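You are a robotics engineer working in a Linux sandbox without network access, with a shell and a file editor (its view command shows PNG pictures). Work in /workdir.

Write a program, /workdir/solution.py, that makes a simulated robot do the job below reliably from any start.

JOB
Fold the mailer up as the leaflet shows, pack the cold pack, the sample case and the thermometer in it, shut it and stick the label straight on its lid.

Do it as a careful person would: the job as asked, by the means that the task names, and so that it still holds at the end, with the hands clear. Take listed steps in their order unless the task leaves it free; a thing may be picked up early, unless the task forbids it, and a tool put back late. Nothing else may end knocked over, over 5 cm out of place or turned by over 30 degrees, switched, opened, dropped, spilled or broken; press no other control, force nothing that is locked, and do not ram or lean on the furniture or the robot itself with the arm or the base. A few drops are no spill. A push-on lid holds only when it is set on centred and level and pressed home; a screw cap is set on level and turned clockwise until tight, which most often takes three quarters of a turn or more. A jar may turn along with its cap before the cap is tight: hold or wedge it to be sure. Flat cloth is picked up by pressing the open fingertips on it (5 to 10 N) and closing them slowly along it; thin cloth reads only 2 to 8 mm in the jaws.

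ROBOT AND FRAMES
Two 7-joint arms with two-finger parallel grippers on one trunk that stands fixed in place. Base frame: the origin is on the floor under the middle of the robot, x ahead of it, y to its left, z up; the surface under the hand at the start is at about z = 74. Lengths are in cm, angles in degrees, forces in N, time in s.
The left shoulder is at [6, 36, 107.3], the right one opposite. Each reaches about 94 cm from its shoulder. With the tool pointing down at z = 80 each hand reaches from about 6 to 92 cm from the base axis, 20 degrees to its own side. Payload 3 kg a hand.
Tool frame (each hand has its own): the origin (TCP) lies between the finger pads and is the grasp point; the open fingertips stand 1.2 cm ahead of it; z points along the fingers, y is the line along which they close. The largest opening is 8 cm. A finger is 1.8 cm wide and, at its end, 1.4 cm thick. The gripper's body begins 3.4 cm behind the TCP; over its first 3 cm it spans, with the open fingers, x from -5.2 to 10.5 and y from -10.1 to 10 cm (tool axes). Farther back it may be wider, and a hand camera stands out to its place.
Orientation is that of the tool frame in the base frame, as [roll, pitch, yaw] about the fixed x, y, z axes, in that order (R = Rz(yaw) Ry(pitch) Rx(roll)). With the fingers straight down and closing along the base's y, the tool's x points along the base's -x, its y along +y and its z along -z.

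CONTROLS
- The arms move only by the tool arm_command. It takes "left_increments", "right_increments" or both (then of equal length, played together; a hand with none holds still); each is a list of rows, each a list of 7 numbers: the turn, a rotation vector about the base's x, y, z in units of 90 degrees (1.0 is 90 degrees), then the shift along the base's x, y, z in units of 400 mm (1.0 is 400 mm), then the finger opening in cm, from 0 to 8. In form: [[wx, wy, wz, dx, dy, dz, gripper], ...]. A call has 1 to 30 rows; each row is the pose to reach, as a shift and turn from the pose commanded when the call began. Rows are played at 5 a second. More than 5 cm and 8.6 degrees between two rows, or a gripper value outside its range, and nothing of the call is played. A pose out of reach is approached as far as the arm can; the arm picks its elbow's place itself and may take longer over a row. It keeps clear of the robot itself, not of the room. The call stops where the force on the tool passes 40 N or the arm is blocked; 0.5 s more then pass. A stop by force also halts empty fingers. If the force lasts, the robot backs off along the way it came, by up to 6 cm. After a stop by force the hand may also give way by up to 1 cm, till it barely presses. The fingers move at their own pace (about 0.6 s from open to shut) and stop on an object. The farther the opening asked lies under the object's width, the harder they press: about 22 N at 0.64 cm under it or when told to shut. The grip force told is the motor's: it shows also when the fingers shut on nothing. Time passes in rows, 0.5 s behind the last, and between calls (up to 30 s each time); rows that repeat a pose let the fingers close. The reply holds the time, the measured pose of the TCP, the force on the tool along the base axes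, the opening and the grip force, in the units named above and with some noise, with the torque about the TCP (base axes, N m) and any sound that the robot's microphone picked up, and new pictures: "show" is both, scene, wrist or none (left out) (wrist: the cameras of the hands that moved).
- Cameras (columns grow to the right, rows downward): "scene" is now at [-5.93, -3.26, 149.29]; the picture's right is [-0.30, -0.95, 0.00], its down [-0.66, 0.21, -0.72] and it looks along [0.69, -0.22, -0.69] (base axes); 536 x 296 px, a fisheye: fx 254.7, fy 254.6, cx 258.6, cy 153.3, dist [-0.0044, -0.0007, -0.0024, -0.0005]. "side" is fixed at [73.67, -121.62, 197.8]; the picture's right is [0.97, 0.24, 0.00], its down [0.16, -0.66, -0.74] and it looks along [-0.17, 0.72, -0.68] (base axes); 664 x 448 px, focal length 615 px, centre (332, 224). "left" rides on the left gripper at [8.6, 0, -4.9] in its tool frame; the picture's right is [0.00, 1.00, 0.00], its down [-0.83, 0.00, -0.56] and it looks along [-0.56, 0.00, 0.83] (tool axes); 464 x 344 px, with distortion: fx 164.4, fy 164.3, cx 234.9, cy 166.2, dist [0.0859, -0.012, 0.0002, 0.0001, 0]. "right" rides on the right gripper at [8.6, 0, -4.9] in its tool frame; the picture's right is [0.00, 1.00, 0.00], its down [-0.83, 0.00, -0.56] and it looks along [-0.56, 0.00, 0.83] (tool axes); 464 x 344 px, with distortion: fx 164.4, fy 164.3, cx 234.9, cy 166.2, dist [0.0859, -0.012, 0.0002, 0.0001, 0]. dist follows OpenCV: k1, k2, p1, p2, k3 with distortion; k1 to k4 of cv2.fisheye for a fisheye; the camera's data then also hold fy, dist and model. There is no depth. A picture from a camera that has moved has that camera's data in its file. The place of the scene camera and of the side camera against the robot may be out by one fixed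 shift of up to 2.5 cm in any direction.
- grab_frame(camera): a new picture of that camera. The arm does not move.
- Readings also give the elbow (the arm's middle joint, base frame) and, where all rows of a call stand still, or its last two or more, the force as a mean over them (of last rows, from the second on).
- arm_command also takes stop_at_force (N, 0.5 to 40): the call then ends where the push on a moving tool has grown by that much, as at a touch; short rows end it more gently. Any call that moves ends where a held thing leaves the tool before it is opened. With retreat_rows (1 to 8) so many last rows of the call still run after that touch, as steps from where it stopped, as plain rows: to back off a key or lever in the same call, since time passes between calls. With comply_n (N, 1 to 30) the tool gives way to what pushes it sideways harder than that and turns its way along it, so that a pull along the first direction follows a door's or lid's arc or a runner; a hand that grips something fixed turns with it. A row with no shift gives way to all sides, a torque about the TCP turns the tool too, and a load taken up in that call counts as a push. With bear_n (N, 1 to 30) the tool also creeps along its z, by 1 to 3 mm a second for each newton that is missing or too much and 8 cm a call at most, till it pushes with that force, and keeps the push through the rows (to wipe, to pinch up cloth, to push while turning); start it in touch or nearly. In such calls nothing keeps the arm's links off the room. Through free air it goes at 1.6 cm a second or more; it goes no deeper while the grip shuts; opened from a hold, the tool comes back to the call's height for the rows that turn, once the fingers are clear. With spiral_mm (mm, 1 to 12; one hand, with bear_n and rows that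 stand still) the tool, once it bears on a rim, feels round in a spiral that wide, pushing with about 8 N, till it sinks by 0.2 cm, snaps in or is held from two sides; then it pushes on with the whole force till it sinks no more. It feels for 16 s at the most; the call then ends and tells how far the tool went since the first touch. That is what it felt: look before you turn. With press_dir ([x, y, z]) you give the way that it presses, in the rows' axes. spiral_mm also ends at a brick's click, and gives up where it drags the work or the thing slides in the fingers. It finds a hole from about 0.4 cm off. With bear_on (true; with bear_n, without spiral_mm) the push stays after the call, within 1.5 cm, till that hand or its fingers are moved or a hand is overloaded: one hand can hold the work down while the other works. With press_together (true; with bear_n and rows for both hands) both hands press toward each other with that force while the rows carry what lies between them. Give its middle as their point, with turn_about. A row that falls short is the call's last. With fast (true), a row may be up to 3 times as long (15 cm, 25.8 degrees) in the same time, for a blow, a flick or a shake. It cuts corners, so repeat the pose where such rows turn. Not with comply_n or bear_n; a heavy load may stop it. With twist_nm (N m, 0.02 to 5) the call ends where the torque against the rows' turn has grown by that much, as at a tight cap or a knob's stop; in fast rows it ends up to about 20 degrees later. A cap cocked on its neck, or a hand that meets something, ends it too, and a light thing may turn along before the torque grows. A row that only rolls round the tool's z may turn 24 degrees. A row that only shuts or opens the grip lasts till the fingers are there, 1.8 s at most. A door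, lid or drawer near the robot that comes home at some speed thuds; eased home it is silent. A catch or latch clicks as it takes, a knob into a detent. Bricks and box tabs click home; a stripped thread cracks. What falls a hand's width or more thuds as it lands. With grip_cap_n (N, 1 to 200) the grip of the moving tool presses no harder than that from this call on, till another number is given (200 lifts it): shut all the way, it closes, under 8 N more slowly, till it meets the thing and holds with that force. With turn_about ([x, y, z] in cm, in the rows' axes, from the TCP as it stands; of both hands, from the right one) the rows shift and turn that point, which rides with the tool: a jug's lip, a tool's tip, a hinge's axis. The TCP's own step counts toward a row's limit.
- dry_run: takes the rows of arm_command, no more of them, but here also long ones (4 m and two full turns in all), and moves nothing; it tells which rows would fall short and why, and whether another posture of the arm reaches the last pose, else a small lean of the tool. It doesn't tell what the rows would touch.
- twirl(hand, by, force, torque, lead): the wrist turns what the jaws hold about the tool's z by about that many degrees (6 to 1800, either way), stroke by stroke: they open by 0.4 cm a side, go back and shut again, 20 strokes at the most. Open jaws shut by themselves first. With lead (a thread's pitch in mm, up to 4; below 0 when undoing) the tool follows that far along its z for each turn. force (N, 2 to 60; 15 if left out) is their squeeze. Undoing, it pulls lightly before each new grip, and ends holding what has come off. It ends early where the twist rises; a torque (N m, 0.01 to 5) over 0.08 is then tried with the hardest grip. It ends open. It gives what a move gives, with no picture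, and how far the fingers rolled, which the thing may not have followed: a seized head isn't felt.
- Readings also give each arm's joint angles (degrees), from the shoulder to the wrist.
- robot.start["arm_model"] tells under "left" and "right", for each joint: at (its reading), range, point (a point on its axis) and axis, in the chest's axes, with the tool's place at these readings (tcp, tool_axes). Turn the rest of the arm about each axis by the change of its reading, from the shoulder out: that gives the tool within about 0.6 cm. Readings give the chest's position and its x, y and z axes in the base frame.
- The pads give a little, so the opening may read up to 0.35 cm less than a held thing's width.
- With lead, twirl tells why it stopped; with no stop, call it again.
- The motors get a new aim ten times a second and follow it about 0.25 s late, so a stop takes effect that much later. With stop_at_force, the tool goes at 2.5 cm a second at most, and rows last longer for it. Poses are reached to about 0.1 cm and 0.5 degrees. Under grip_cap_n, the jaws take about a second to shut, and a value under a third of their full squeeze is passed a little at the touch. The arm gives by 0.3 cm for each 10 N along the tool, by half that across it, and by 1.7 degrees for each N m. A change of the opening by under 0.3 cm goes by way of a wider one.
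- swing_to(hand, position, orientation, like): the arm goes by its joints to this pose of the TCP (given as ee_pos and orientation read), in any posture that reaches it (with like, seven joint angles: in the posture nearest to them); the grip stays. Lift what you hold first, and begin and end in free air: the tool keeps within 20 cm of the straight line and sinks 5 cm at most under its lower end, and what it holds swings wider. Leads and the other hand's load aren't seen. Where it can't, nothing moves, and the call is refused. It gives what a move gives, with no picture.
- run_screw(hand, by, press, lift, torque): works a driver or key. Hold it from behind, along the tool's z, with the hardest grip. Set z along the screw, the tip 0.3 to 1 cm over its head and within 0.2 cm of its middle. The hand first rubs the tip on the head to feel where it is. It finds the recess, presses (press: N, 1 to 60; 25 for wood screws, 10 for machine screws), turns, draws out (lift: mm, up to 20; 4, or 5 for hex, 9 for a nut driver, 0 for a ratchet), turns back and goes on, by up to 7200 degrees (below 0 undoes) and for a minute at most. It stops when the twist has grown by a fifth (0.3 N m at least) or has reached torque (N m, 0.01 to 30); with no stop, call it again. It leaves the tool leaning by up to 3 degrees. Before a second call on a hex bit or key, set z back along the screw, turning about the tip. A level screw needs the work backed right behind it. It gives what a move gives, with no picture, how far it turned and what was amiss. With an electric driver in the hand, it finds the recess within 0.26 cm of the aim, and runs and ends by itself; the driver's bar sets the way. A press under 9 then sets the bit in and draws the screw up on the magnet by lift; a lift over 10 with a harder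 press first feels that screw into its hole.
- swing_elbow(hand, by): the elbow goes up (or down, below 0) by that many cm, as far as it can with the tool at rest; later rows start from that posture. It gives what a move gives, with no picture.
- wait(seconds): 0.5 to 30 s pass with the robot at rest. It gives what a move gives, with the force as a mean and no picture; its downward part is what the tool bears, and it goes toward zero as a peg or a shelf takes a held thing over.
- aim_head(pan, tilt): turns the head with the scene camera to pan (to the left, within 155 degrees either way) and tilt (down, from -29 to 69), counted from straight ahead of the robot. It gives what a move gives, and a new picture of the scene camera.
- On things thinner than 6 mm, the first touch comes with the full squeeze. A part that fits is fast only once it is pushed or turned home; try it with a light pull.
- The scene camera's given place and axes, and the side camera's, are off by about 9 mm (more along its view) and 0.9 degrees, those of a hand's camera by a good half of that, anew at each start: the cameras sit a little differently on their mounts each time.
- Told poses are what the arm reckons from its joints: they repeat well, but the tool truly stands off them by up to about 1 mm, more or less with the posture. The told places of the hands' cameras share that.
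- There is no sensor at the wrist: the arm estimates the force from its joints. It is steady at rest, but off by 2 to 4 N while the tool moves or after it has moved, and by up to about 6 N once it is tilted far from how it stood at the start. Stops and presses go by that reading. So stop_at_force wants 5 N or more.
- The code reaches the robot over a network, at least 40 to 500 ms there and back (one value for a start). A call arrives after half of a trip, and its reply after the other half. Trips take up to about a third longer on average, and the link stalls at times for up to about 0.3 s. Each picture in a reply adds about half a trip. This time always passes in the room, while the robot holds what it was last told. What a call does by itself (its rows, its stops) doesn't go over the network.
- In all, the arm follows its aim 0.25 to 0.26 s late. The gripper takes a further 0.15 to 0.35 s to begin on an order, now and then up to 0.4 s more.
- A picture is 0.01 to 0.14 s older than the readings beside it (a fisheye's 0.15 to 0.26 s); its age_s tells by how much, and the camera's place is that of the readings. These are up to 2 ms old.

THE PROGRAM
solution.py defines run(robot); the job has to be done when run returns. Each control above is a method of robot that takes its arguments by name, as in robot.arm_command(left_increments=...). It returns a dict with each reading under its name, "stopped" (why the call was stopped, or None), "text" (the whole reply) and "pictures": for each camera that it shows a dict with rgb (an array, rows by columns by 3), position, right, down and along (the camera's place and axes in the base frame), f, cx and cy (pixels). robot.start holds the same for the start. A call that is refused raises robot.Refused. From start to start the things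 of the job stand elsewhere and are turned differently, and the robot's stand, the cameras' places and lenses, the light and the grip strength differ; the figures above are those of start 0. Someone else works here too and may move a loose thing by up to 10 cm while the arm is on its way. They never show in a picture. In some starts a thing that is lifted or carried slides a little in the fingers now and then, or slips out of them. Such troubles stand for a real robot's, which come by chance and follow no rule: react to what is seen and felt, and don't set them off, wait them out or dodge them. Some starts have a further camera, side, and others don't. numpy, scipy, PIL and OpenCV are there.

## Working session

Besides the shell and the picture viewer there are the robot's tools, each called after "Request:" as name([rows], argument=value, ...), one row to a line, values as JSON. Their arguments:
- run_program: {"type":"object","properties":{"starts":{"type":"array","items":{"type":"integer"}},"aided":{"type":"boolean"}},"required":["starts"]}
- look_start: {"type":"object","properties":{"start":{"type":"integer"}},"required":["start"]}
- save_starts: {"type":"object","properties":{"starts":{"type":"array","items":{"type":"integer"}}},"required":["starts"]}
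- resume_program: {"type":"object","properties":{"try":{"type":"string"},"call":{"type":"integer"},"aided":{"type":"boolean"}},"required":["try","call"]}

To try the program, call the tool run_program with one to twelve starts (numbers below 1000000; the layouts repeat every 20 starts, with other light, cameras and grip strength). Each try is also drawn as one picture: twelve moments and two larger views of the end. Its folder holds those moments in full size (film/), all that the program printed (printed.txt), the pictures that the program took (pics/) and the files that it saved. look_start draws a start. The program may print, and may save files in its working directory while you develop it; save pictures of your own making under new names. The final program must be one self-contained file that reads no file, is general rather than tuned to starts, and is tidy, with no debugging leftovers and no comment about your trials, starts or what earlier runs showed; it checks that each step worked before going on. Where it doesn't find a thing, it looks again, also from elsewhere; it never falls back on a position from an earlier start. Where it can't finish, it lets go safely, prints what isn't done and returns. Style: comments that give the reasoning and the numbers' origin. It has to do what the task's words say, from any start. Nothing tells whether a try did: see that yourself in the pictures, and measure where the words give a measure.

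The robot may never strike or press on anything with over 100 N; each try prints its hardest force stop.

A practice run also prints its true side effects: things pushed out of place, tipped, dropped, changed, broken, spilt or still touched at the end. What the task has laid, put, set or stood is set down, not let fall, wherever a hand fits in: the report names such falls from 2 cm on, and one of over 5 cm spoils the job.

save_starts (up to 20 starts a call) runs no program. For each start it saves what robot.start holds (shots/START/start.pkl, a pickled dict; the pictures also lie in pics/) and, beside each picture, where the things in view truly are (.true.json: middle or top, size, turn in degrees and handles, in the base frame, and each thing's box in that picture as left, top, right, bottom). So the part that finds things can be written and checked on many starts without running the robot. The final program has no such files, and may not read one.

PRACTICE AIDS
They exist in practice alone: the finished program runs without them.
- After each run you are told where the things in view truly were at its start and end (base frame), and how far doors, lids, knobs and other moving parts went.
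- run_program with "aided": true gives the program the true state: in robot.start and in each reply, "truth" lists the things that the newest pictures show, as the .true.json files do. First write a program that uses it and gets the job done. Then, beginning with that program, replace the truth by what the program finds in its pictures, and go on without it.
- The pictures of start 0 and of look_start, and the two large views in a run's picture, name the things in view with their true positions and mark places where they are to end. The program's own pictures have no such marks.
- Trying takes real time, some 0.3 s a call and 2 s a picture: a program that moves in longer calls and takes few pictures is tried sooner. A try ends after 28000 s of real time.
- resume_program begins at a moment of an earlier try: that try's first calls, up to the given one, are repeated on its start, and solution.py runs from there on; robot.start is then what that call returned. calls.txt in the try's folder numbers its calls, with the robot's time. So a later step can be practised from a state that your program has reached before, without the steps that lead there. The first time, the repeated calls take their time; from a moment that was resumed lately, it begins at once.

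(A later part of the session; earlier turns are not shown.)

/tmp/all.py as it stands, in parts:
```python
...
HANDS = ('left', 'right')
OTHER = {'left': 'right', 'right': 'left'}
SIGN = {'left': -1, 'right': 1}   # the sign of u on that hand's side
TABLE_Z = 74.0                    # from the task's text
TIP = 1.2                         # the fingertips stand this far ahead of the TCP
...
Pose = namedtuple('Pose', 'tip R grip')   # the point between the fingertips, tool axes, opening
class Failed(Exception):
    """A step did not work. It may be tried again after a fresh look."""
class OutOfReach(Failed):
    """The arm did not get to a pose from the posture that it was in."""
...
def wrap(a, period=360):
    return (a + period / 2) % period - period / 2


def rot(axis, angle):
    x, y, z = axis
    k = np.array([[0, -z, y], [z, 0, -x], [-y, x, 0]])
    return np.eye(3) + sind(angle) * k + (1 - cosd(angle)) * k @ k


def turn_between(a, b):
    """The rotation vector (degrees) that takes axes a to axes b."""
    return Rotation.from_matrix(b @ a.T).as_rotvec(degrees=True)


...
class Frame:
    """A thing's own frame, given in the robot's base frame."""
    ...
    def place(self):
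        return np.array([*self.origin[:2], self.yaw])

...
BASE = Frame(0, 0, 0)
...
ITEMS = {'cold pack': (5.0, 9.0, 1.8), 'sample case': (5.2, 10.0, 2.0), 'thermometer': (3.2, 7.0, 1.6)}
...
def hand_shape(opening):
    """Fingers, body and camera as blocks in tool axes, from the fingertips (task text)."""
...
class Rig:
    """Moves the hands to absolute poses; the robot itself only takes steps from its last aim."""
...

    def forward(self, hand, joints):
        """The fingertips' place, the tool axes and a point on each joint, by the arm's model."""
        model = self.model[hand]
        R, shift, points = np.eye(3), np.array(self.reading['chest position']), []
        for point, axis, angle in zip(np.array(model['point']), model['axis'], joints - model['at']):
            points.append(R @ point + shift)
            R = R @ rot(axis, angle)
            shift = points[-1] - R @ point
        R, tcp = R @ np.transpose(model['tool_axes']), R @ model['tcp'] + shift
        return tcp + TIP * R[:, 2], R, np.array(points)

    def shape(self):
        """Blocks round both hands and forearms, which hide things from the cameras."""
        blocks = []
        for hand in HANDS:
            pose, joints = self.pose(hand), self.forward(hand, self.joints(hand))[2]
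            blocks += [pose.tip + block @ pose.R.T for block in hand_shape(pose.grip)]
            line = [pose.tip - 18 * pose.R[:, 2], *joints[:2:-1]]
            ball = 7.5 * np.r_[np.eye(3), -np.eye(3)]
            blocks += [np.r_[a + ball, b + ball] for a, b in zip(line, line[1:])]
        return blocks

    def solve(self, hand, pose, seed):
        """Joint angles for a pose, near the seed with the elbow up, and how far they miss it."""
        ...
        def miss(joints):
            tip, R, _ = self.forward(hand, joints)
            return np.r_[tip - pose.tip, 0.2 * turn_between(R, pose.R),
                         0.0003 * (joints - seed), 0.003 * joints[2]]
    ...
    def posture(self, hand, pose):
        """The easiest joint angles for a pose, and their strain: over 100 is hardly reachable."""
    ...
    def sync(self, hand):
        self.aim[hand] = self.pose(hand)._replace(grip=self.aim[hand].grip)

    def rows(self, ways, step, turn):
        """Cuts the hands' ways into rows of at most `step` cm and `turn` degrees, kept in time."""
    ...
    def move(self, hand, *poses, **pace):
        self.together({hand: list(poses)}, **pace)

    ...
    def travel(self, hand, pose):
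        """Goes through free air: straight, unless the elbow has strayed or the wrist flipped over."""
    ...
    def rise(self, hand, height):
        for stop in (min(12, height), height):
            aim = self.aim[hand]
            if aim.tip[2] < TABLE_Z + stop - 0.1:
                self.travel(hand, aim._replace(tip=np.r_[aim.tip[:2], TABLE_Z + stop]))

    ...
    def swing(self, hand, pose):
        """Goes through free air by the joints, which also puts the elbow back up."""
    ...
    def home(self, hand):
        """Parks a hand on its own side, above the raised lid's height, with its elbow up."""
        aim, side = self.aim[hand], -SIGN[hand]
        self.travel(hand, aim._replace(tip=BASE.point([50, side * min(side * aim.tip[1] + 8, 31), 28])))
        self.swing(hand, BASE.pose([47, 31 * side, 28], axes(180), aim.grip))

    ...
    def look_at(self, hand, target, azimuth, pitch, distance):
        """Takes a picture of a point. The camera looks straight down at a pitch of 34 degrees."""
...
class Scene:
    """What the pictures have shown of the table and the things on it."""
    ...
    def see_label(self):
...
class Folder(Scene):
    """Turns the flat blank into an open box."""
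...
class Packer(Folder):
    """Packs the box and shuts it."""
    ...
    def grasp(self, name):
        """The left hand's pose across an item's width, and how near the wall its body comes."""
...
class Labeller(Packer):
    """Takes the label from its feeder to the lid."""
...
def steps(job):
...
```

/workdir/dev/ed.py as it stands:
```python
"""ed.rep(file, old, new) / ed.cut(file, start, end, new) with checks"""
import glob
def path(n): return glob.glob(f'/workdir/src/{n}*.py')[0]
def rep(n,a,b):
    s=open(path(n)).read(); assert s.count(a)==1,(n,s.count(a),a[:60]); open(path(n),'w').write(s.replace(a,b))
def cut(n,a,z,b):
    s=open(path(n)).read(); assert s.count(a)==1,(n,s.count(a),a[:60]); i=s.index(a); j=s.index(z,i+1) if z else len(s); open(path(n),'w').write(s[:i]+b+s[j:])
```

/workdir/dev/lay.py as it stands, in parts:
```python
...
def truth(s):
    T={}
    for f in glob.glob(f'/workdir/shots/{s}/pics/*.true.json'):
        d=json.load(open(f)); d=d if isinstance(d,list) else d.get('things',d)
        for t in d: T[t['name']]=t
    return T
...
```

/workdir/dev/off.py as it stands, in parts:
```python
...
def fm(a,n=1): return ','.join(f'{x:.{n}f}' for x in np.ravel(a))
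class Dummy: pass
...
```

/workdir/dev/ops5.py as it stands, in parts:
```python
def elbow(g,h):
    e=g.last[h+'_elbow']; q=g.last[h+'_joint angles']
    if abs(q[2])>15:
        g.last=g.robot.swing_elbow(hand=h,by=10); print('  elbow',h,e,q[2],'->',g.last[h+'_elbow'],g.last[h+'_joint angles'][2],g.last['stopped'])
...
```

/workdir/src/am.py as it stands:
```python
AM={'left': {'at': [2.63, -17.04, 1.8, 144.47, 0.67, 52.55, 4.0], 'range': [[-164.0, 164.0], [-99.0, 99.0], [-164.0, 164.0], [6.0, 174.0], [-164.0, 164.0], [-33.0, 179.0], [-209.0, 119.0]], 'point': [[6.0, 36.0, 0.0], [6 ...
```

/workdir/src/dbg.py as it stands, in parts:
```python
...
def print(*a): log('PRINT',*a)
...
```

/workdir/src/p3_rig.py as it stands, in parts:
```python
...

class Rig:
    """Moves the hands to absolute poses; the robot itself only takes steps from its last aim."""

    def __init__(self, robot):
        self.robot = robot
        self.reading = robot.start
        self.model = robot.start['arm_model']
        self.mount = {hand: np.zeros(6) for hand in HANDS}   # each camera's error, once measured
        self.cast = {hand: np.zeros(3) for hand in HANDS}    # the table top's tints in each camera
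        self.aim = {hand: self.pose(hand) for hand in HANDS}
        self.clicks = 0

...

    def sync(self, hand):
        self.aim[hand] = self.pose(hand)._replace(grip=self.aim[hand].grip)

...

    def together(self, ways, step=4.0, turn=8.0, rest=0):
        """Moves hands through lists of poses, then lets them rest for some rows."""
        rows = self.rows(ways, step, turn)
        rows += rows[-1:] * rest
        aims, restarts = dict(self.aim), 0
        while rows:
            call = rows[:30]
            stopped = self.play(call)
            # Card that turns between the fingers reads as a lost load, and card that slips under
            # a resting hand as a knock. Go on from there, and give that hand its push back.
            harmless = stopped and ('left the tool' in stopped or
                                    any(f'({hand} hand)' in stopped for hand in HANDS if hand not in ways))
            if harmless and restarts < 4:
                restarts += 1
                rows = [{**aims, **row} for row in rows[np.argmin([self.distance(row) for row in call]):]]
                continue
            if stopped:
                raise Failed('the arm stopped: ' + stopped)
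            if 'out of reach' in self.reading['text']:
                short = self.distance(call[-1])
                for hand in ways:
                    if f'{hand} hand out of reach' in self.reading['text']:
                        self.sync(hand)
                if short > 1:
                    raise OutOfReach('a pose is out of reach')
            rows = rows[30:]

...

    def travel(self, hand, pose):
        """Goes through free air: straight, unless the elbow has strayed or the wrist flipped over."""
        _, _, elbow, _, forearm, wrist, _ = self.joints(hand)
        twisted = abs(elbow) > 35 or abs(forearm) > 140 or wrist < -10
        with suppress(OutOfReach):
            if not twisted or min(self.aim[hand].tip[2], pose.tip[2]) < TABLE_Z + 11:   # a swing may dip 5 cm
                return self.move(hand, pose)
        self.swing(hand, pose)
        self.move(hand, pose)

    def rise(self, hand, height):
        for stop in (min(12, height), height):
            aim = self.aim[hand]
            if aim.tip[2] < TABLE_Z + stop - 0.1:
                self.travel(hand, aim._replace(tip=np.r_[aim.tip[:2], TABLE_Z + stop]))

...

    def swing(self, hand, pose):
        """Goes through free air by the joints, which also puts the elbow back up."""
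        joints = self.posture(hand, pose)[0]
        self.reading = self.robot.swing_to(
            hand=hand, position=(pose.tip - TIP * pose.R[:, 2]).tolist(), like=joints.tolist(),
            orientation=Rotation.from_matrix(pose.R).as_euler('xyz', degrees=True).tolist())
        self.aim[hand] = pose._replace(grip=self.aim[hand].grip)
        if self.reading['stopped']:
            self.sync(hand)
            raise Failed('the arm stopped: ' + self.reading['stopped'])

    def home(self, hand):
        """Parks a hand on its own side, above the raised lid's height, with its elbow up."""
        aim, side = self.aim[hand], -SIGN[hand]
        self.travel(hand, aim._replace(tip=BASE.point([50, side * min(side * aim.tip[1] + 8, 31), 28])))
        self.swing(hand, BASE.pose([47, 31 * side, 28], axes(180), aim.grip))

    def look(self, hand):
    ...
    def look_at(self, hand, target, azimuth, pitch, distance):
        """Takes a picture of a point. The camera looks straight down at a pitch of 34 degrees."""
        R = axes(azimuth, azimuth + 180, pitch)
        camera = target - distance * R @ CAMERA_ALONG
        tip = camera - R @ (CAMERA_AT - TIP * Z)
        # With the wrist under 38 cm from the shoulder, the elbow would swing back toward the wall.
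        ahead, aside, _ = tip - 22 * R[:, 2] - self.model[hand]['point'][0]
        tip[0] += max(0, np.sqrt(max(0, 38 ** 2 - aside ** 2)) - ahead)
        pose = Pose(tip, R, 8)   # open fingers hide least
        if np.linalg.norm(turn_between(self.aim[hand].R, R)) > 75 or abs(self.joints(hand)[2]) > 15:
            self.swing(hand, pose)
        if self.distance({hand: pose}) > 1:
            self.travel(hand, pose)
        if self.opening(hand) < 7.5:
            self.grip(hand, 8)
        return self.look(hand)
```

```bash
cd /workdir/dev; grep -h "^  table" ../runs/0[5-7]*/log.txt | awk '{print $4}' | sort | uniq -c | tr '\n' ' '; cat > e.py <<'EOF'
from ed import *
cut('p3',"    def forward(self, hand, joints):","    def shape(self):",'''    def forward(self, hand, joints):
        """By the arm's model: the fingertips, the tool axes, a point on each joint and its axis."""
        model = self.model[hand]
        R, shift, points, pivots = np.eye(3), np.array(self.reading['chest position']), [], []
        for point, axis, angle in zip(np.array(model['point']), model['axis'], joints - model['at']):
            points.append(R @ point + shift)
            pivots.append(R @ axis)
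            R = R @ rot(axis, angle)
            shift = points[-1] - R @ point
        R, tcp = R @ np.transpose(model['tool_axes']), R @ model['tcp'] + shift
        return tcp + TIP * R[:, 2], R, np.array(points), np.array(pivots)

''')
rep('p3',"tip, R, _ = self.forward(hand, joints)","tip, R, *_ = self.forward(hand, joints)")
EOF
python3 e.py; cat > sim.py <<'EOF'
"""sim.py layouts...: whole job on a kinematic stand-in, reports elbow / limit / arm-arm trouble"""
from off import *
from lay import truth
import traceback
EDGE=[29,22,36,21,22,22,37,22,22,34,24,22,21,29,32,28,21,32,24,33]
def segd(a,b):
    A=np.concatenate([np.linspace(p,q,8) for p,q in zip(a,a[1:])]); B=np.concatenate([np.linspace(p,q,8) for p,q in zip(b,b[1:])])
    return np.linalg.norm(A[:,None]-B,axis=-1).min()
class Fake:
    class Refused(Exception): pass
    def __init__(s):
        s.q={h:np.array(AM[h]['at'],float) for h in HANDS}; s.g={h:8 for h in HANDS}; s.notes={}; s.n=0; s.shifts={}
        s.k=Rig.__new__(Rig); s.k.model=AM; s.k.reading={'chest position':[0,0,107.3]}
        s.start={**s.read(),'arm_model':AM}
    def read(s,text=''):
        r={'chest position':[0,0,107.3],'text':text,'stopped':None}; s.n+=1
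        for h in HANDS:
            t,R,P,_=s.k.forward(h,s.q[h]); r.update({h+'_ee_pos':t-TIP*R[:,2],h+'_orientation':Rotation.from_matrix(R).as_euler('xyz',degrees=True),h+'_opening':max(s.g[h],.3),h+'_joint angles':s.q[h].copy(),h+'_contact_force':[0,0,0],h+'_elbow':P[3]})
        return r
    def where(s):
        fr=[f for f in traceback.extract_stack() if f.filename=='/tmp/all.py' and any(f.name in vars(c) for c in(Scene,Folder,Packer,Labeller))]
        return ' '.join(f'{f.name}:{f.lineno}' for f in ([fr[0],fr[-1]] if len(fr)>1 else fr))
    def note(s,kind,val):
        k=(s.where(),kind); s.notes[k]=max(s.notes.get(k,-99),val)
    def check(s,h):
        q=s.q[h]; L={g:s.k.forward(g,s.q[g]) for g in HANDS}; P=L[h][2]; lo,hi=np.transpose(AM[h]['range']); m=np.minimum(q-lo,hi-q)
        if h=='left' and P[3,1]>41: s.note('ELBOW',P[3,1])
        if h=='left' and P[4,1]>43: s.note('wrist',P[4,1])
        if abs(P[3,1])<20: s.note(h[0]+' inward',20-abs(P[3,1]))
        if m.min()<6: s.note(f'{h[0]} q{m.argmin()+1}',6-m.min())
        d=segd(*[[*L[g][2][3:],L[g][0]-14*L[g][1][:,2]] for g in HANDS])
        if d<NEAR: s.note('near',-d)
    def arm_command(s,**k):
        hs=[h for h in HANDS if h+'_increments' in k]; st={h:s.k.forward(h,s.q[h]) for h in hs}
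        for i in range(len(k[hs[0]+'_increments'])):
            for h in hs:
                row=np.array(k[h+'_increments'][i]); t0,R0=st[h][:2]; R=Rotation.from_rotvec(row[:3]*90,degrees=True).as_matrix()@R0; t=t0-TIP*R0[:,2]+40*row[3:6]+TIP*R[:,2]; s.g[h]=row[6]
                lo,hi=np.transpose(AM[h]['range']); q=q0=s.q[h]
                for it in range(40):
                    a,b,P,A=s.k.forward(h,q); e=np.r_[t-a,turn_between(b,R)]
                    if abs(e).max()<.02: break
                    d=np.linalg.pinv(np.c_[np.radians(np.cross(A,a-P)),A].T)@e; q=np.clip(q+d/max(1,abs(d).max()/10),lo,hi)
                s.q[h]=q
                if abs(q-q0).max()>.5: s.check(h)
                if abs(q-q0).max()>25: s.note(h[0]+' jump',abs(q-q0).max())
                if abs(e).max()>.5: s.note(h[0]+' REACH',abs(e).max()); return s.read(h+' hand out of reach')
        return s.read()
    def swing_to(s,hand,position,orientation,like):
        R=Rotation.from_euler('xyz',orientation,degrees=True).as_matrix(); p=Pose(position+TIP*R[:,2],R,0)
        q,miss=s.k.solve(hand,p,np.array(like))
        if miss>.3: s.note('REFUSED',miss); raise s.Refused('no way')
        q0=s.q[hand]; t0=s.k.forward(hand,q0)[0]
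        if np.linalg.norm(t0-p.tip)<.1: s.shifts[s.where()]=s.shifts.get(s.where(),0)+q[2]-q0[2]
        for f in np.linspace(.1,1,10): s.q[hand]=q0+f*(q-q0); s.check(hand)
        return s.read()
NEAR=float(os.environ.get('NEAR',16))
Rig.look=lambda s,h:None
def touch(s,h,d,f=5): s.shift(h,-Z*d/3); return s.aim[h].tip[2]-74
Rig.touch=touch
def force(s,h):
    f=sys._getframe(1)
    if f.f_code.co_name=='stroke' and f.f_locals.get('v',-99)>-12.3: return -10*f.f_locals['box'].R[:,1]
    if f.f_code.co_name=='press' and 'share' in f.f_locals: return f.f_locals['force']*f.f_locals['share']*Z
    return np.zeros(3)
Rig.force=force
def getc(s):
    if sys._getframe(1).f_code.co_name!='play': s._c+=.3
    return s._c
Rig.clicks=property(getc,lambda s,v:setattr(s,'_c',v))
Scene.see_box=lambda *a:True
Scene.see_item=Packer.feel_item=lambda *a:None
Scene.find_item=lambda s,n:s.rig.look_at('left',BASE.point([46,30,0]),180,30,38)
_p=Folder.pinch; Folder.pinch=lambda s,h,p,t:_p(s,h,p,.3)
def fit_block(v,m,size,frame,reach): return frame,1
def li(s): s.rig.look_at('left',s.box.point([0,0,2]),s.box.yaw-90,22,34); return 1
Packer.look_inside=li; Packer.in_box=lambda s,n:li(s)
def ins(s,hover): s.rig.look_at('left',hover.point(-3*Z),15,0,36); return 0,0,0
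Labeller.inspect=ins
def survey(s):
    rig=s.rig
    for h in HANDS: rig.home(h)
    for h in HANDS[::-1]:
        k=SIGN[h]; rig.look_at(h,BASE.point([48,-10*k,0]),180,30,48)
        for t,p in ((-40,10),(90,15),(160,5)): rig.look_at(h,s.box.point(6*Y),180+k*t,p,35)
        rig.home(h)
    rig.look_at('left',BASE.point([46,30,0]),180,30,42); s.see_label()
    for h in HANDS: rig.home(h)
Scene.survey=survey
def make(s):
    T=truth(s); r=Fake(); j=Labeller(Rig(r)); fr=lambda n,z=74:Frame(*T[n]['centre'][:2],T[n]['yaw'],z)
    j.edge=EDGE[s]; j.leaflet=j.edge+float(os.environ.get('LF',48)); j.wall=53.5; j.leaflet_end=24; j.box=fr('mailer'); j.label=fr('label',81.5); j.items={n:fr(n) for n in ITEMS}
    return r,j
if __name__=='__main__':
  for s in map(int,sys.argv[1:]):
    r,j=make(s); t=time.time()
    for name,step,*a in steps(j):
        try: step(*a)
        except (Failed,r.Refused) as e: print(s,'FAIL',name,e); break
    print(f'# {s} calls {r.n} {time.time()-t:.0f}s')
    for (w,k),v in r.notes.items(): print(s,w,k,f'{abs(v):.1f}')
    for w,v in r.shifts.items():
        if abs(v)>3: print(s,w,'shift',f'{v:.0f}')
EOF
python3 sim.py 7 8 0 3
```

```text
     18 53.5 Traceback (most recent call last):
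  File "/workdir/dev/sim.py", line 97, in <module>
    try: step(*a)
         ~~~~^^^^
  File "/workdir/dev/sim.py", line 86, in survey
    rig.look_at('left',BASE.point([46,30,0]),180,30,42); s.see_label()
                                                         ~~~~~~~~~~~^^
  File "/tmp/all.py", line 784, in see_label
    frame, share = fit_block(view, 'paper', LABEL, self.label, 4)
                   ~~~~~~~~~^^^^^^^^^^^^^^^^^^^^^^^^^^^^^^^^^^^^^
  File "/tmp/all.py", line 677, in fit_block
    place = search(view, material, shape, around(frame.place(), reach, 2, range(-90, 90, 30)), z, 1)
  File "/tmp/all.py", line 376, in search
    return max(map(climb, sorted(map(np.array, places), key=score)[-3:]), key=score)
                          ~~~~~~^^^^^^^^^^^^^^^^^^^^^^^^^^^^^^^^^^
  File "/tmp/all.py", line 365, in score
    return view.cover(material, shape, Frame(*place, z))
           ^^^^^^^^^^
AttributeError: 'NoneType' object has no attribute 'cover'
```

```bash
cd /workdir/dev; sed -i 's/^def fit_block(v,m,size,frame,reach): return frame,1/import off; off.fit_block=lambda v,m,size,frame,reach:(frame,1)/' sim.py; export OMP_NUM_THREADS=1 OPENBLAS_NUM_THREADS=1; (python3 sim.py 7 8 > /tmp/a.txt 2>&1 & python3 sim.py 0 3 > /tmp/b.txt 2>&1; wait); cat /tmp/a.txt /tmp/b.txt | head -120
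```

```text
7 FAIL pack the sample case a pose is out of reach
# 7 calls 253 11s
7 lift_front_wall:1102 r q4 4.2
7 lift_front_wall:1103 approach:1005 r q4 2.0
7 lift_front_wall:1135 r inward 0.4
7 lift_front_wall:1142 r inward 0.5
7 lift_front_wall:1143 r inward 0.2
7 lift_front_wall:1143 near 15.0
7 fold_back_wall:1163 take_front:1024 r q4 6.0
7 fold_back_wall:1163 approach:1005 r q4 6.0
7 fold_back_wall:1163 approach:1005 r REACH 0.6
7 fold_back_wall:1163 take_front:1036 r jump 29.5
7 fold_back_wall:1163 take_front:1042 r jump 46.1
7 fold_back_wall:1163 take_front:1042 r inward 4.7
7 fold_back_wall:1163 take_front:1042 r q4 1.3
7 fold_back_wall:1163 take_front:1044 r inward 5.9
7 fold_back_wall:1163 take_front:1044 r q4 1.2
7 fold_back_wall:1163 carry:1068 r inward 8.3
7 fold_back_wall:1163 carry:1068 r q4 1.1
7 fold_back_wall:1163 carry:1068 r q6 6.0
7 fold_back_wall:1171 r inward 4.7
7 fold_back_wall:1171 r jump 59.6
7 fold_back_wall:1171 r q4 0.3
7 fold_back_wall:1174 r jump 30.3
7 fold_back_wall:1174 r inward 3.8
7 fold_back_wall:1176 tilt_front:1056 r inward 2.6
7 fold_back_wall:1177 ELBOW 43.1
7 fold_back_wall:1179 watch:982 ELBOW 42.5
7 fold_left_ears:1265 carry:1068 r inward 3.0
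7 fold_left_ears:1266 tilt_front:1056 r inward 5.9
7 fold_left_ears:1266 fold_ears:1196 l jump 41.3
7 fold_left_ears:1266 fold_ears:1196 l inward 1.8
7 fold_left_ears:1266 fold_ears:1198 l inward 6.8
7 fold_left_ears:1266 fold_ears:1198 near 12.2
7 fold_left_ears:1266 fold_ears:1201 l inward 6.1
7 fold_left_ears:1266 fold_ears:1201 near 12.8
7 raise_left_flap:1270 tilt_front:1056 r inward 4.2
7 raise_left_flap:1270 scoop_flap:1221 r inward 1.5
7 raise_left_flap:1270 scoop_flap:1221 r q3 0.3
7 bend_right_ears:1274 let_go:1053 r jump 39.5
7 bend_right_ears:1275 tilt_front:1056 l inward 0.4
7 bend_right_ears:1275 fold_ears:1196 r jump 41.8
7 bend_right_ears:1275 fold_ears:1196 r inward 2.5
7 bend_right_ears:1275 fold_ears:1198 r inward 4.5
7 bend_right_ears:1275 fold_ears:1201 r inward 3.4
7 lock_left_side:1288 roll_flap:1235 l inward 0.3
7 lock_left_side:1288 roll_flap:1238 l inward 0.1
7 lock_left_side:1288 roll_flap:1251 l inward 1.4
7 fold_right_ears:1292 approach:1005 l jump 41.8
7 fold_right_ears:1292 take_front:1036 l jump 43.8
7 fold_right_ears:1293 fold_ears:1198 r inward 5.1
7 fold_right_ears:1293 fold_ears:1198 near 14.6
7 fold_right_ears:1293 fold_ears:1201 r inward 4.8
7 fold_right_ears:1293 fold_ears:1201 near 15.2
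7 fold_right_ears:1293 fold_ears:1201 r jump 28.8
7 fold_right_ears:1293 fold_ears:1203 r jump 27.7
7 lock_right_side:1302 roll_flap:1235 r inward 5.0
7 lock_right_side:1302 roll_flap:1238 r inward 4.9
7 lock_right_side:1302 roll_flap:1248 r inward 4.5
7 lock_right_side:1302 roll_flap:1251 r inward 5.8
7 lock_right_side:1302 roll_flap:1257 r inward 4.5
7 lock_right_side:1303 carry:1066 r inward 0.0
7 pack:1454 l inward 0.0
7 pack:1445 reach_item:1351 l q7 6.0
7 pack:1445 reach_item:1352 l q7 5.2
7 pack:1445 reach_item:1352 l q4 6.0
7 pack:1445 reach_item:1352 l REACH 0.7
8 FAIL make room for the blank a pose is out of reach
# 8 calls 39 4s
8 make_way:1412 reach_item:1351 l q4 1.4
8 make_way:1412 reach_item:1352 l q4 6.0
8 make_way:1412 reach_item:1352 l REACH 4.0
Traceback (most recent call last):
  File "/workdir/dev/sim.py", line 57, in <module>
    Rig.look=lambda s,h:None
    ^^^
NameError: name 'Rig' is not defined
```

```bash
cd /workdir/dev; python3 - <<'EOF'
s=open('off.py').read().split('\n')
s[2]="SRC=''.join(open(f).read() for f in sorted(glob.glob('/workdir/src/p[0-9]*.py'))); open('/tmp/all.py','w').write(SRC); exec(compile(SRC,'/tmp/all.py','exec'))"
s[1]="import sys,pickle,glob,os,time; os.environ['OMP_NUM_THREADS']=os.environ['OPENBLAS_NUM_THREADS']='1'"
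open('off.py','w').write('\n'.join(s))
EOF
cat > v.py <<'EOF'
from sim import *
for s in range(20):
    r,j=make(s); out=[]
    for n in ITEMS:
        p,gap=j.grasp(n); d=np.hypot(*(p.tip[:2]-[6,36]))
        if d<36 or gap<1 or d>66:
            a,b=[j.rig.posture('left',p._replace(tip=p.tip+h*Z)) for h in (0,9)]
            out.append(f'{n[0]} {fm(j.items[n].place(),0)} gap{gap:.0f} q{fm(a[0],0)} s{a[1]:.0f}/{b[1]:.0f}')
    print(s,'edge',EDGE[s],'box',fm(j.box.place(),0),'lab',fm(j.label.place(),0),' | '.join(out))
EOF
python3 v.py
```

```text
0 edge 29 box 50,4,162 lab 50,-37,-69 s 46,45,-59 gap-2 q-12,22,-0,152,1,6,-162 s1/4
1 edge 22 box 40,-2,-118 lab 51,-34,-114 s 40,28,-10 gap14 q21,19,-1,161,26,1,-107 s24/34 | t 44,44,95 gap-1 q-11,21,0,155,-1,5,-186 s2/12
2 edge 36 box 53,-2,-90 lab 60,-30,-124 
3 edge 21 box 53,-7,91 lab 35,-35,-125 s 40,41,-103 gap2 q-17,19,1,161,-28,1,-0 s24/36
4 edge 22 box 38,-4,-112 lab 57,-38,-80 s 43,44,91 gap-1 q-9,20,-1,157,9,3,-18 s12/21
5 edge 22 box 37,-1,-85 lab 61,-25,-81 s 34,32,-101 gap11 q25,18,-0,162,80,0,-66 s32/118
6 edge 37 box 52,-4,-109 lab 64,-34,-110 
7 edge 22 box 34,-4,-101 lab 35,-35,-88 s 29,49,-103 gap-7 q-10,18,-0,162,95,0,-119 s34/145 | t 27,38,59 gap4 q-24,18,0,162,-130,0,-104 s38/640
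8 edge 22 box 38,-4,-78 lab 60,-28,-61 c 34,32,127 gap10 q26,18,0,162,88,-0,-24 s32/133 | t 44,47,-26 gap-3 q-16,21,-0,154,0,5,47 s0/10
9 edge 34 box 52,-3,-85 lab 50,-41,-92 c 74,22,-68 gap20 q11,50,-0,91,0,39,-147 s0/0
10 edge 24 box 38,-3,-74 lab 48,-35,-103 s 38,40,101 gap3 q-20,18,0,162,-56,0,-133 s29/51
11 edge 22 box 38,6,-60 lab 32,-35,-129 s 35,39,-167 gap3 q12,18,0,162,81,-0,-145 s32/119 | t 26,40,-44 gap4 q-32,18,2,163,-135,1,-30 s42/173
12 edge 21 box 39,4,-113 lab 62,-31,-80 s 39,44,85 gap-2 q-26,18,2,161,-40,1,-169 s26/71 | t 50,47,38 gap-4 q-14,25,-0,144,0,11,-67 s0/0
13 edge 29 box 44,6,-85 lab 48,-39,-97 s 30,25,161 gap20 q5,18,-0,162,-95,-0,-189 s33/356
14 edge 32 box 48,1,-91 lab 47,-37,-74 t 62,43,110 gap-1 q-7,36,-0,121,0,24,-168 s0/0
15 edge 28 box 43,4,-105 lab 48,-34,-84 t 42,34,-122 gap9 q6,19,-1,160,8,2,-35 s19/29
16 edge 21 box 38,-1,-99 lab 32,-32,-129 s 30,34,149 gap9 q-14,18,-0,162,-112,-0,-24 s35/329 | t 28,22,90 gap21 q52,18,0,162,99,-0,-47 s35/156
17 edge 32 box 48,-1,-70 lab 54,-39,-79 t 58,44,-56 gap-2 q-9,31,0,129,-0,19,25 s0/0
18 edge 24 box 40,3,-88 lab 60,-27,-114 c 38,47,113 gap-4 q-29,19,2,161,-35,1,-150 s25/38 | t 37,34,62 gap8 q-10,18,0,162,-64,0,-154 s31/99
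19 edge 33 box 50,7,-84 lab 62,-24,-95 t 45,44,-53 gap-2 q-13,21,1,154,-2,5,27 s1/10
```

```bash
cd /workdir/dev; grep -n "rig\.\(forward\|solve\|posture\|model\)\|self\.\(forward\|solve\|posture\|model\)" ../src/p*.py | cut -c1-150; cat > e.py <<'EOF'
from ed import *
cut('p3',"class Rig:","    def __init__(self, robot):",'''class Arm:
    """One arm's kinematics, to foresee where the robot is going to put its joints and its elbow."""

    def __init__(self, hand, start):
        self.hand, self.model = hand, start['arm_model'][hand]
        self.chest = np.array(start['chest position'])
        self.shoulder = self.chest + self.model['point'][0]
        self.low, self.high = np.transpose(self.model['range'])

    def forward(self, joints):
        """The fingertips' place, the tool axes, a point on each joint, and the Jacobian."""
        model, R, shift, points, pivots = self.model, np.eye(3), self.chest, [], []
        for point, axis, angle in zip(np.array(model['point']), model['axis'], joints - model['at']):
            points.append(R @ point + shift)
            pivots.append(R @ axis)
            R = R @ rot(axis, angle)
            shift = points[-1] - R @ point
        R, tcp = R @ np.transpose(model['tool_axes']), R @ model['tcp'] + shift
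        tip = tcp + TIP * R[:, 2]
        return tip, R, np.array(points), np.c_[np.radians(np.cross(pivots, tip - points)), pivots].T

    def line(self, joints):
        """Points along the arm, from its elbow to the back of its hand."""
        tip, R, points, _ = self.forward(joints)
        return np.array([*np.linspace(points[3], points[4], 4), points[6], tip - 18 * R[:, 2]])

    def solve(self, joints, pose):
        """Joint angles for a pose, or None. Like the robot, it changes them as little as it can."""
        for _ in range(40):
            tip, R, _, jacobian = self.forward(joints)
            error = np.r_[pose.tip - tip, turn_between(R, pose.R)]
            if abs(error).max() < 0.05:
                return joints
            change = np.linalg.pinv(jacobian) @ error
            joints = joints + change / max(1, abs(change).max() / 15)
        return None

    def elbow_ways(self, joints, pose, count):
        """The two chains of postures, 10 degrees apart, that leave the hand where it is."""
        def free(joints):
            return np.linalg.svd(self.forward(joints)[3])[2][-1]
        for way in (free(joints), -free(joints)):
            chain = [joints]
            while len(chain) <= count and chain[-1] is not None:
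                along = free(chain[-1])
                way = along * np.sign(along @ way)
                chain.append(self.solve(chain[-1] + 10 * way, pose))
            yield chain[:-1]

    def strain(self, joints, other):
        """How awkward a posture is, beside the other arm's line. From HARD on it is not to be had."""
        line, play = self.line(joints), np.minimum(joints - self.low, self.high - joints)
        # The room's wall stands 17.5 cm left of the left shoulder, and an elbow bulges by 11.
        return (2 * np.maximum(0, 14 - play).sum() + 30 * np.maximum(0, 2 - play).sum()
                + 20 * max(0, line[0, 1] - abs(self.shoulder[1]) - 2) + 2 * max(0, 20 - abs(line[0, 1]))
                + 4 * max(0, 18 - np.linalg.norm(line[:, None] - other, axis=-1).min()))

    def forecast(self, joints, poses, other):
        """The worst strain on a way. Near a singular posture the joints race, which counts too."""
        worst = 0
        for pose in poses:
            before, joints = joints, self.solve(joints, pose)
            if joints is None:
                return np.inf
            worst = max(worst, self.strain(joints, other) + max(0, abs(joints - before).max() - 15))
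        return worst


class Rig:
    """Moves the hands to absolute poses; the robot itself only takes steps from its last aim."""

''')
rep('p3',"class Arm:","EASY, HARD = 12, 80   # marks on the scale of Arm.strain\n\n\nclass Arm:")
rep('p3',"        self.model = robot.start['arm_model']\n","        self.arms = {hand: Arm(hand, robot.start) for hand in HANDS}\n")
cut('p3',"    def forward(self, hand, joints):","    def sync(self",'''    def line(self, hand):
        return self.arms[hand].line(self.joints(hand))

    def shape(self):
        """Blocks round both hands and forearms, which hide things from the cameras."""
        blocks, ball = [], 7.5 * np.r_[np.eye(3), -np.eye(3)]
        for hand in HANDS:
            pose, line = self.pose(hand), self.line(hand)
            blocks += [pose.tip + block @ pose.R.T for block in hand_shape(pose.grip)]
            blocks += [np.r_[a + ball, b + ball] for a, b in zip(line, line[1:])]
        return blocks

    def posture(self, hand, pose):
        """The easiest joint angles for a pose (None if there are none), and their strain."""
        arm, other = self.arms[hand], self.line(OTHER[hand])
        middle, options = (arm.low + arm.high) / 2, [(None, np.inf)]
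        for forearm, wrist in ((0, 55), (150, -10)):   # close to the shoulder, the wrist has to flip over
            joints = arm.solve(np.array([20, 10, 0, 125, forearm, wrist, -45.]), pose)
            for chain in [] if joints is None else arm.elbow_ways(joints, pose, 25):
                for joints in wrap(np.array(chain) - middle) + middle:
                    options.append((joints, arm.strain(joints, other) + 0.2 * abs(joints[2]) + 0.05 * abs(joints[4])))
        return min(options, key=lambda option: option[1])

''')
rep('p3',"""        rows += rows[-1:] * rest
""","""        for hand in ways:
            self.set_elbow(hand, [row[hand] for row in rows])
        rows += rows[-1:] * rest
""")
rep('p3',"    def together(self",'''    def plan_elbow(self, hand, poses):
        """The strain of a way, and the postures to go through first, if that eases it."""
        arm, joints, other = self.arms[hand], self.joints(hand), self.line(OTHER[hand])
        poses = poses[::-1 - len(poses) // 25][::-1]
        plans = [(arm.forecast(joints, poses, other), [])]
        if plans[0][0] > EASY:
            here = Pose(*arm.forward(joints)[:2], 0)
            for chain in arm.elbow_ways(joints, here, 18):
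                for end in range(2, len(chain), 2):
                    if arm.strain(chain[end], other) > max(HARD / 2, arm.strain(joints, other)):
                        break
                    plans.append((arm.forecast(chain[end], poses, other), chain[1:end + 1]))
        return min(plans, key=lambda plan: plan[0] + 0.5 * len(plan[1]) + 6 * bool(plan[1]))

    def set_elbow(self, hand, poses):
        """Swings the elbow, with the hand at rest, to where it had best begin a way."""
        strain, postures = self.plan_elbow(hand, poses)
        if strain > 1.5 * HARD:
            raise OutOfReach('the arm cannot go that way')
        for joints in postures:
            self.go_by_joints(hand, self.aim[hand], joints)

    def together(self''')
cut('p3',"    def travel(self","    def rise(self",'''    def travel(self, hand, pose):
        """Goes through free air: straight if that is easy, or if there is no room to swing."""
        low = min(self.aim[hand].tip[2], pose.tip[2]) < TABLE_Z + 11   # a swing may dip 5 cm
        way = [row[hand] for row in self.rows({hand: [pose]}, 4, 8)]
        if not low and self.arms[hand].forecast(self.joints(hand), way, self.line(OTHER[hand])) > 2 * EASY:
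            self.swing(hand, pose)
        self.move(hand, pose)

''')
cut('p3',"    def swing(self","    def home(self",'''    def swing(self, hand, pose):
        """Goes through free air by the joints, into the easiest posture."""
        joints, strain = self.posture(hand, pose)
        if strain > 1.5 * HARD:
            raise OutOfReach('a pose is out of reach')
        self.go_by_joints(hand, pose, joints)

    def go_by_joints(self, hand, pose, joints):
        self.reading = self.robot.swing_to(
            hand=hand, position=(pose.tip - TIP * pose.R[:, 2]).tolist(), like=joints.tolist(),
            orientation=Rotation.from_matrix(pose.R).as_euler('xyz', degrees=True).tolist())
        self.aim[hand] = pose._replace(grip=self.aim[hand].grip)
        if self.reading['stopped']:
            self.sync(hand)
            raise Failed('the arm stopped: ' + self.reading['stopped'])

''')
rep('p3',"self.model[hand]['point'][0]","self.arms[hand].shoulder")
EOF
python3 e.py && python3 - <<'EOF'
s=open('sim.py').read()
s=s.replace("s.k=Rig.__new__(Rig); s.k.model=AM; s.k.reading={'chest position':[0,0,107.3]}","s.A={h:Arm(h,{'arm_model':AM,'chest position':[0,0,107.3]}) for h in HANDS}; s.k=Dummy(); s.k.forward=lambda h,q:s.A[h].forward(q)")
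s=s.replace("np.linalg.pinv(np.c_[np.radians(np.cross(A,a-P)),A].T)","np.linalg.pinv(A)")
s=s.replace("""q,miss=s.k.solve(hand,p,np.array(like))
        if miss>.3: s.note('REFUSED',miss); raise""","""q=s.A[hand].solve(np.array(like),p)
        if q is None or (q<s.A[hand].low).any() or (q>s.A[hand].high).any(): s.note('REFUSED',1); raise""")
s=s.replace("s.shifts.get(s.where(),0)+q[2]-q0[2]","s.shifts.get(s.where(),0)+np.linalg.norm(q-q0)")
s=s.replace("print(s,'FAIL',name,e); break","print(s,'FAIL',name,e,*[f'{f.name}:{f.lineno}' for f in traceback.extract_tb(e.__traceback__)[1:]]); break")
open('sim.py','w').write(s)
EOF
time python3 v.py; (python3 sim.py 7 > /tmp/a.txt 2>&1 & python3 sim.py 0 > /tmp/b.txt 2>&1; wait); cat /tmp/a.txt /tmp/b.txt | head -90
```

```text
../src/p3_rig.py:10:        self.model = robot.start['arm_model']
../src/p3_rig.py:31:        model = self.model[hand]
../src/p3_rig.py:45:            pose, joints = self.pose(hand), self.forward(hand, self.joints(hand))[2]
../src/p3_rig.py:54:        low, high = np.transpose(self.model[hand]['range'])
../src/p3_rig.py:58:            tip, R, *_ = self.forward(hand, joints)
../src/p3_rig.py:66:        low, high = np.transpose(self.model[hand]['range'])
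../src/p3_rig.py:69:            joints, miss = self.solve(hand, pose, [20, 10, 0, 115, 0, 55, wrist])
../src/p3_rig.py:198:        joints = self.posture(hand, pose)[0]
../src/p3_rig.py:223:        ahead, aside, _ = tip - 22 * R[:, 2] - self.model[hand]['point'][0]
../src/p7_pack.py:26:            options.append((self.rig.posture('left', pose)[1] + 80 * (gap < 1), pose, gap))
../src/p7_pack.py:259:            return abs(turn) + sum(rig.posture('right', self.label_pose(frame, PINCH, 1))[1]
0 edge 29 box 50,4,162 lab 50,-37,-69 s 46,45,-59 gap-3 q-3,22,-5,151,17,7,6 s2/2
1 edge 22 box 40,-2,-118 lab 51,-34,-114 s 40,28,-10 gap18 q23,19,-2,160,31,1,69 s2/12 | t 44,44,95 gap-1 q-1,21,-5,154,20,6,-21 s2/0
2 edge 36 box 53,-2,-90 lab 60,-30,-124 
3 edge 21 box 53,-7,91 lab 35,-35,-125 s 40,41,-103 gap2 q5,19,-4,160,39,2,-51 s3/12
4 edge 22 box 38,-4,-112 lab 57,-38,-80 s 43,44,91 gap-1 q-4,20,-4,157,21,4,-27 s2/2
5 edge 22 box 37,-1,-85 lab 61,-25,-81 s 34,32,-101 gap11 q29,18,-3,162,82,1,-67 s8/41
6 edge 37 box 52,-4,-109 lab 64,-34,-110 
7 edge 22 box 34,-4,-101 lab 35,-35,-88 s 29,49,-103 gap-7 q2,18,-12,162,95,4,63 s12/35 | t 27,38,59 gap4 q7,19,4,160,139,-2,21 s8/36
8 edge 22 box 38,-4,-78 lab 60,-28,-61 c 34,32,127 gap10 q24,18,2,162,87,-1,-24 s9/35 | t 44,47,-26 gap-3 q-1,22,-9,153,28,7,26 s3/6
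9 edge 34 box 52,-3,-85 lab 50,-41,-92 c 74,22,-68 gap20 q11,50,1,91,-1,39,-146 s0/0
10 edge 24 box 38,-3,-74 lab 48,-35,-103 s 38,40,101 gap3 q16,19,-7,160,65,3,-46 s5/22
11 edge 22 box 38,6,-60 lab 32,-35,-129 s 35,39,-167 gap3 q16,18,-3,162,82,1,-146 s8/41 | t 26,40,-44 gap2 q-2,19,3,160,148,-2,-102 s8/103
12 edge 21 box 39,4,-113 lab 62,-31,-80 s 39,44,85 gap-1 q1,19,-4,160,47,2,-55 s3/15 | t 50,47,38 gap-4 q-1,25,-9,143,19,12,99 s3/6
13 edge 29 box 44,6,-85 lab 48,-39,-97 s 30,25,161 gap20 q6,18,-1,162,-95,-0,-189 s9/34
14 edge 32 box 48,1,-91 lab 47,-37,-74 t 62,43,110 gap-1 q-3,36,-4,121,6,24,8 s1/1
15 edge 28 box 43,4,-105 lab 48,-34,-84 t 42,34,-122 gap9 q4,19,-0,160,3,1,-31 s0/7
16 edge 21 box 38,-1,-99 lab 32,-32,-129 s 30,34,149 gap10 q15,19,8,160,119,-3,-38 s8/33 | t 28,22,90 gap21 q32,20,-16,160,-106,-6,-58 s9/34
17 edge 32 box 48,-1,-70 lab 54,-39,-79 t 58,44,-56 gap-2 q-2,32,-6,129,9,19,18 s2/1
18 edge 24 box 40,3,-88 lab 60,-27,-114 c 38,47,113 gap-5 q-3,19,-5,159,45,2,-30 s3/14 | t 37,34,62 gap8 q30,19,-9,161,72,3,102 s7/38
19 edge 33 box 50,7,-84 lab 62,-24,-95 t 45,44,-53 gap-2 q-3,21,-5,153,16,6,13 s2/1
7 FAIL pack the sample case the arm cannot go that way pack:1521 pick:1450 pull_from_wall:1439 reach_item:1428 move:597 together:566 set_elbow:558
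# 7 calls 345 13s
7 lift_front_wall:1178 r q4 3.9
7 lift_front_wall:1179 approach:1081 r q4 3.9
7 lift_front_wall:1205 r inward 5.9
7 lift_front_wall:1206 r inward 6.3
7 lift_front_wall:1210 r inward 2.3
7 lift_front_wall:1211 r inward 3.4
7 lift_front_wall:1218 r inward 4.1
7 lift_front_wall:1219 r inward 3.6
7 lift_front_wall:1219 near 15.0
7 lift_front_wall:1221 r inward 3.3
7 fold_back_wall:1239 take_front:1100 r q4 3.5
7 fold_back_wall:1239 approach:1081 r q4 3.0
7 fold_back_wall:1239 take_front:1112 r inward 0.5
7 fold_back_wall:1239 take_front:1117 r inward 0.3
7 fold_back_wall:1253 l inward 1.3
7 fold_back_wall:1255 watch:1058 l inward 2.1
7 fold_left_ears:1342 fold_ears:1274 l inward 1.6
7 fold_left_ears:1342 fold_ears:1277 l inward 0.7
7 bend_right_ears:1351 tilt_front:1132 l inward 0.3
7 lock_left_side:1364 roll_flap:1327 l inward 0.6
7 fold_right_ears:1369 fold_ears:1274 r inward 5.2
7 fold_right_ears:1369 fold_ears:1274 near 14.4
7 fold_right_ears:1369 fold_ears:1277 r inward 4.8
7 fold_right_ears:1369 fold_ears:1277 near 14.6
7 fold_right_ears:1369 fold_ears:1277 r jump 27.9
7 lock_right_side:1378 roll_flap:1311 r inward 4.5
7 lock_right_side:1378 roll_flap:1314 r inward 4.3
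7 lock_right_side:1378 roll_flap:1324 r inward 3.9
7 lock_right_side:1378 roll_flap:1327 r inward 5.3
7 lock_right_side:1378 roll_flap:1333 r inward 3.9
7 lock_right_side:1379 carry:1144 l inward 1.3
7 pack:1521 reach_item:1427 l q4 0.6
7 lift_front_wall:1179 approach:1081 shift 140
7 lift_front_wall:1204 shift 100
7 lift_front_wall:1221 shift 40
7 fold_back_wall:1239 take_front:1118 shift 160
7 fold_back_wall:1247 shift 60
7 fold_back_wall:1253 shift 80
7 fold_left_ears:1342 fold_ears:1272 shift 60
7 bend_right_ears:1350 let_go:1129 shift 60
7 bend_right_ears:1351 fold_ears:1272 shift 140
7 bend_right_ears:1351 fold_ears:1274 shift 20
7 fold_right_ears:1368 approach:1081 shift 40
7 fold_right_ears:1368 take_front:1112 shift 80
# 0 calls 515 20s
0 fold_back_wall:1234 take_front:1118 l inward 10.4
0 fold_back_wall:1235 carry:1144 l inward 8.3
0 fold_back_wall:1236 let_go:1128 l inward 6.4
0 fold_back_wall:1236 let_go:1129 l inward 2.2
0 fold_left_ears:1342 fold_ears:1274 l inward 1.6
0 fold_left_ears:1342 fold_ears:1277 l inward 0.7
0 lock_left_side:1361 let_go:1129 l jump 25.1
0 lock_left_side:1364 roll_flap:1311 l inward 0.6
0 lock_left_side:1364 roll_flap:1314 l inward 0.4
0 lock_left_side:1364 roll_flap:1327 l inward 1.6
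0 fold_right_ears:1368 take_front:1112 l inward 0.7
0 fold_right_ears:1368 carry:1144 l inward 0.4
0 fold_right_ears:1369 fold_ears:1274 r inward 6.1
0 fold_right_ears:1369 fold_ears:1274 near 12.5
0 fold_right_ears:1369 fold_ears:1277 r inward 3.4
0 fold_right_ears:1369 fold_ears:1277 near 12.5
0 lock_right_side:1378 roll_flap:1311 r inward 4.0
0 lock_right_side:1378 roll_flap:1314 r inward 3.8
0 lock_right_side:1378 roll_flap:1324 r inward 3.4
0 lock_right_side:1378 roll_flap:1327 r inward 4.8
0 lock_right_side:1378 roll_flap:1333 r inward 3.3
0 lock_right_side:1379 carry:1144 l inward 1.9
0 pack:1521 reach_item:1428 l inward 0.3
0 shut_lid:1600 l inward 2.8
0 shut_lid:1602 l inward 3.2
0 shut_lid:1603 l inward 1.2
0 lay_label:1688 peel_label:1644 r q4 3.2
0 lay_label:1688 peel_label:1645 r q4 2.7
0 lay_label:1701 leave_label:1680 r inward 0.8
0 lay_label:1702 r inward 2.1
0 press_label:1707 r inward 2.0
0 press_label:1708 near 14.0
0 fold_back_wall:1235 carry:1144 shift 120
0 fold_back_wall:1239 carry:1142 shift 20
0 fold_back_wall:1247 shift 100
0 fold_back_wall:1250 shift 40
0 fold_back_wall:1253 shift 20
0 fold_left_ears:1342 fold_ears:1272 shift 60
0 bend_right_ears:1351 tilt_front:1132 shift 139
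0 bend_right_ears:1351 fold_ears:1272 shift 160
0 lock_left_side:1361 let_go:1128 shift 20
0 fold_right_ears:1368 approach:1081 shift 40
0 fold_right_ears:1368 take_front:1112 shift 80
real	0m14.618s
user	0m14.335s
sys	0m0.112s
```

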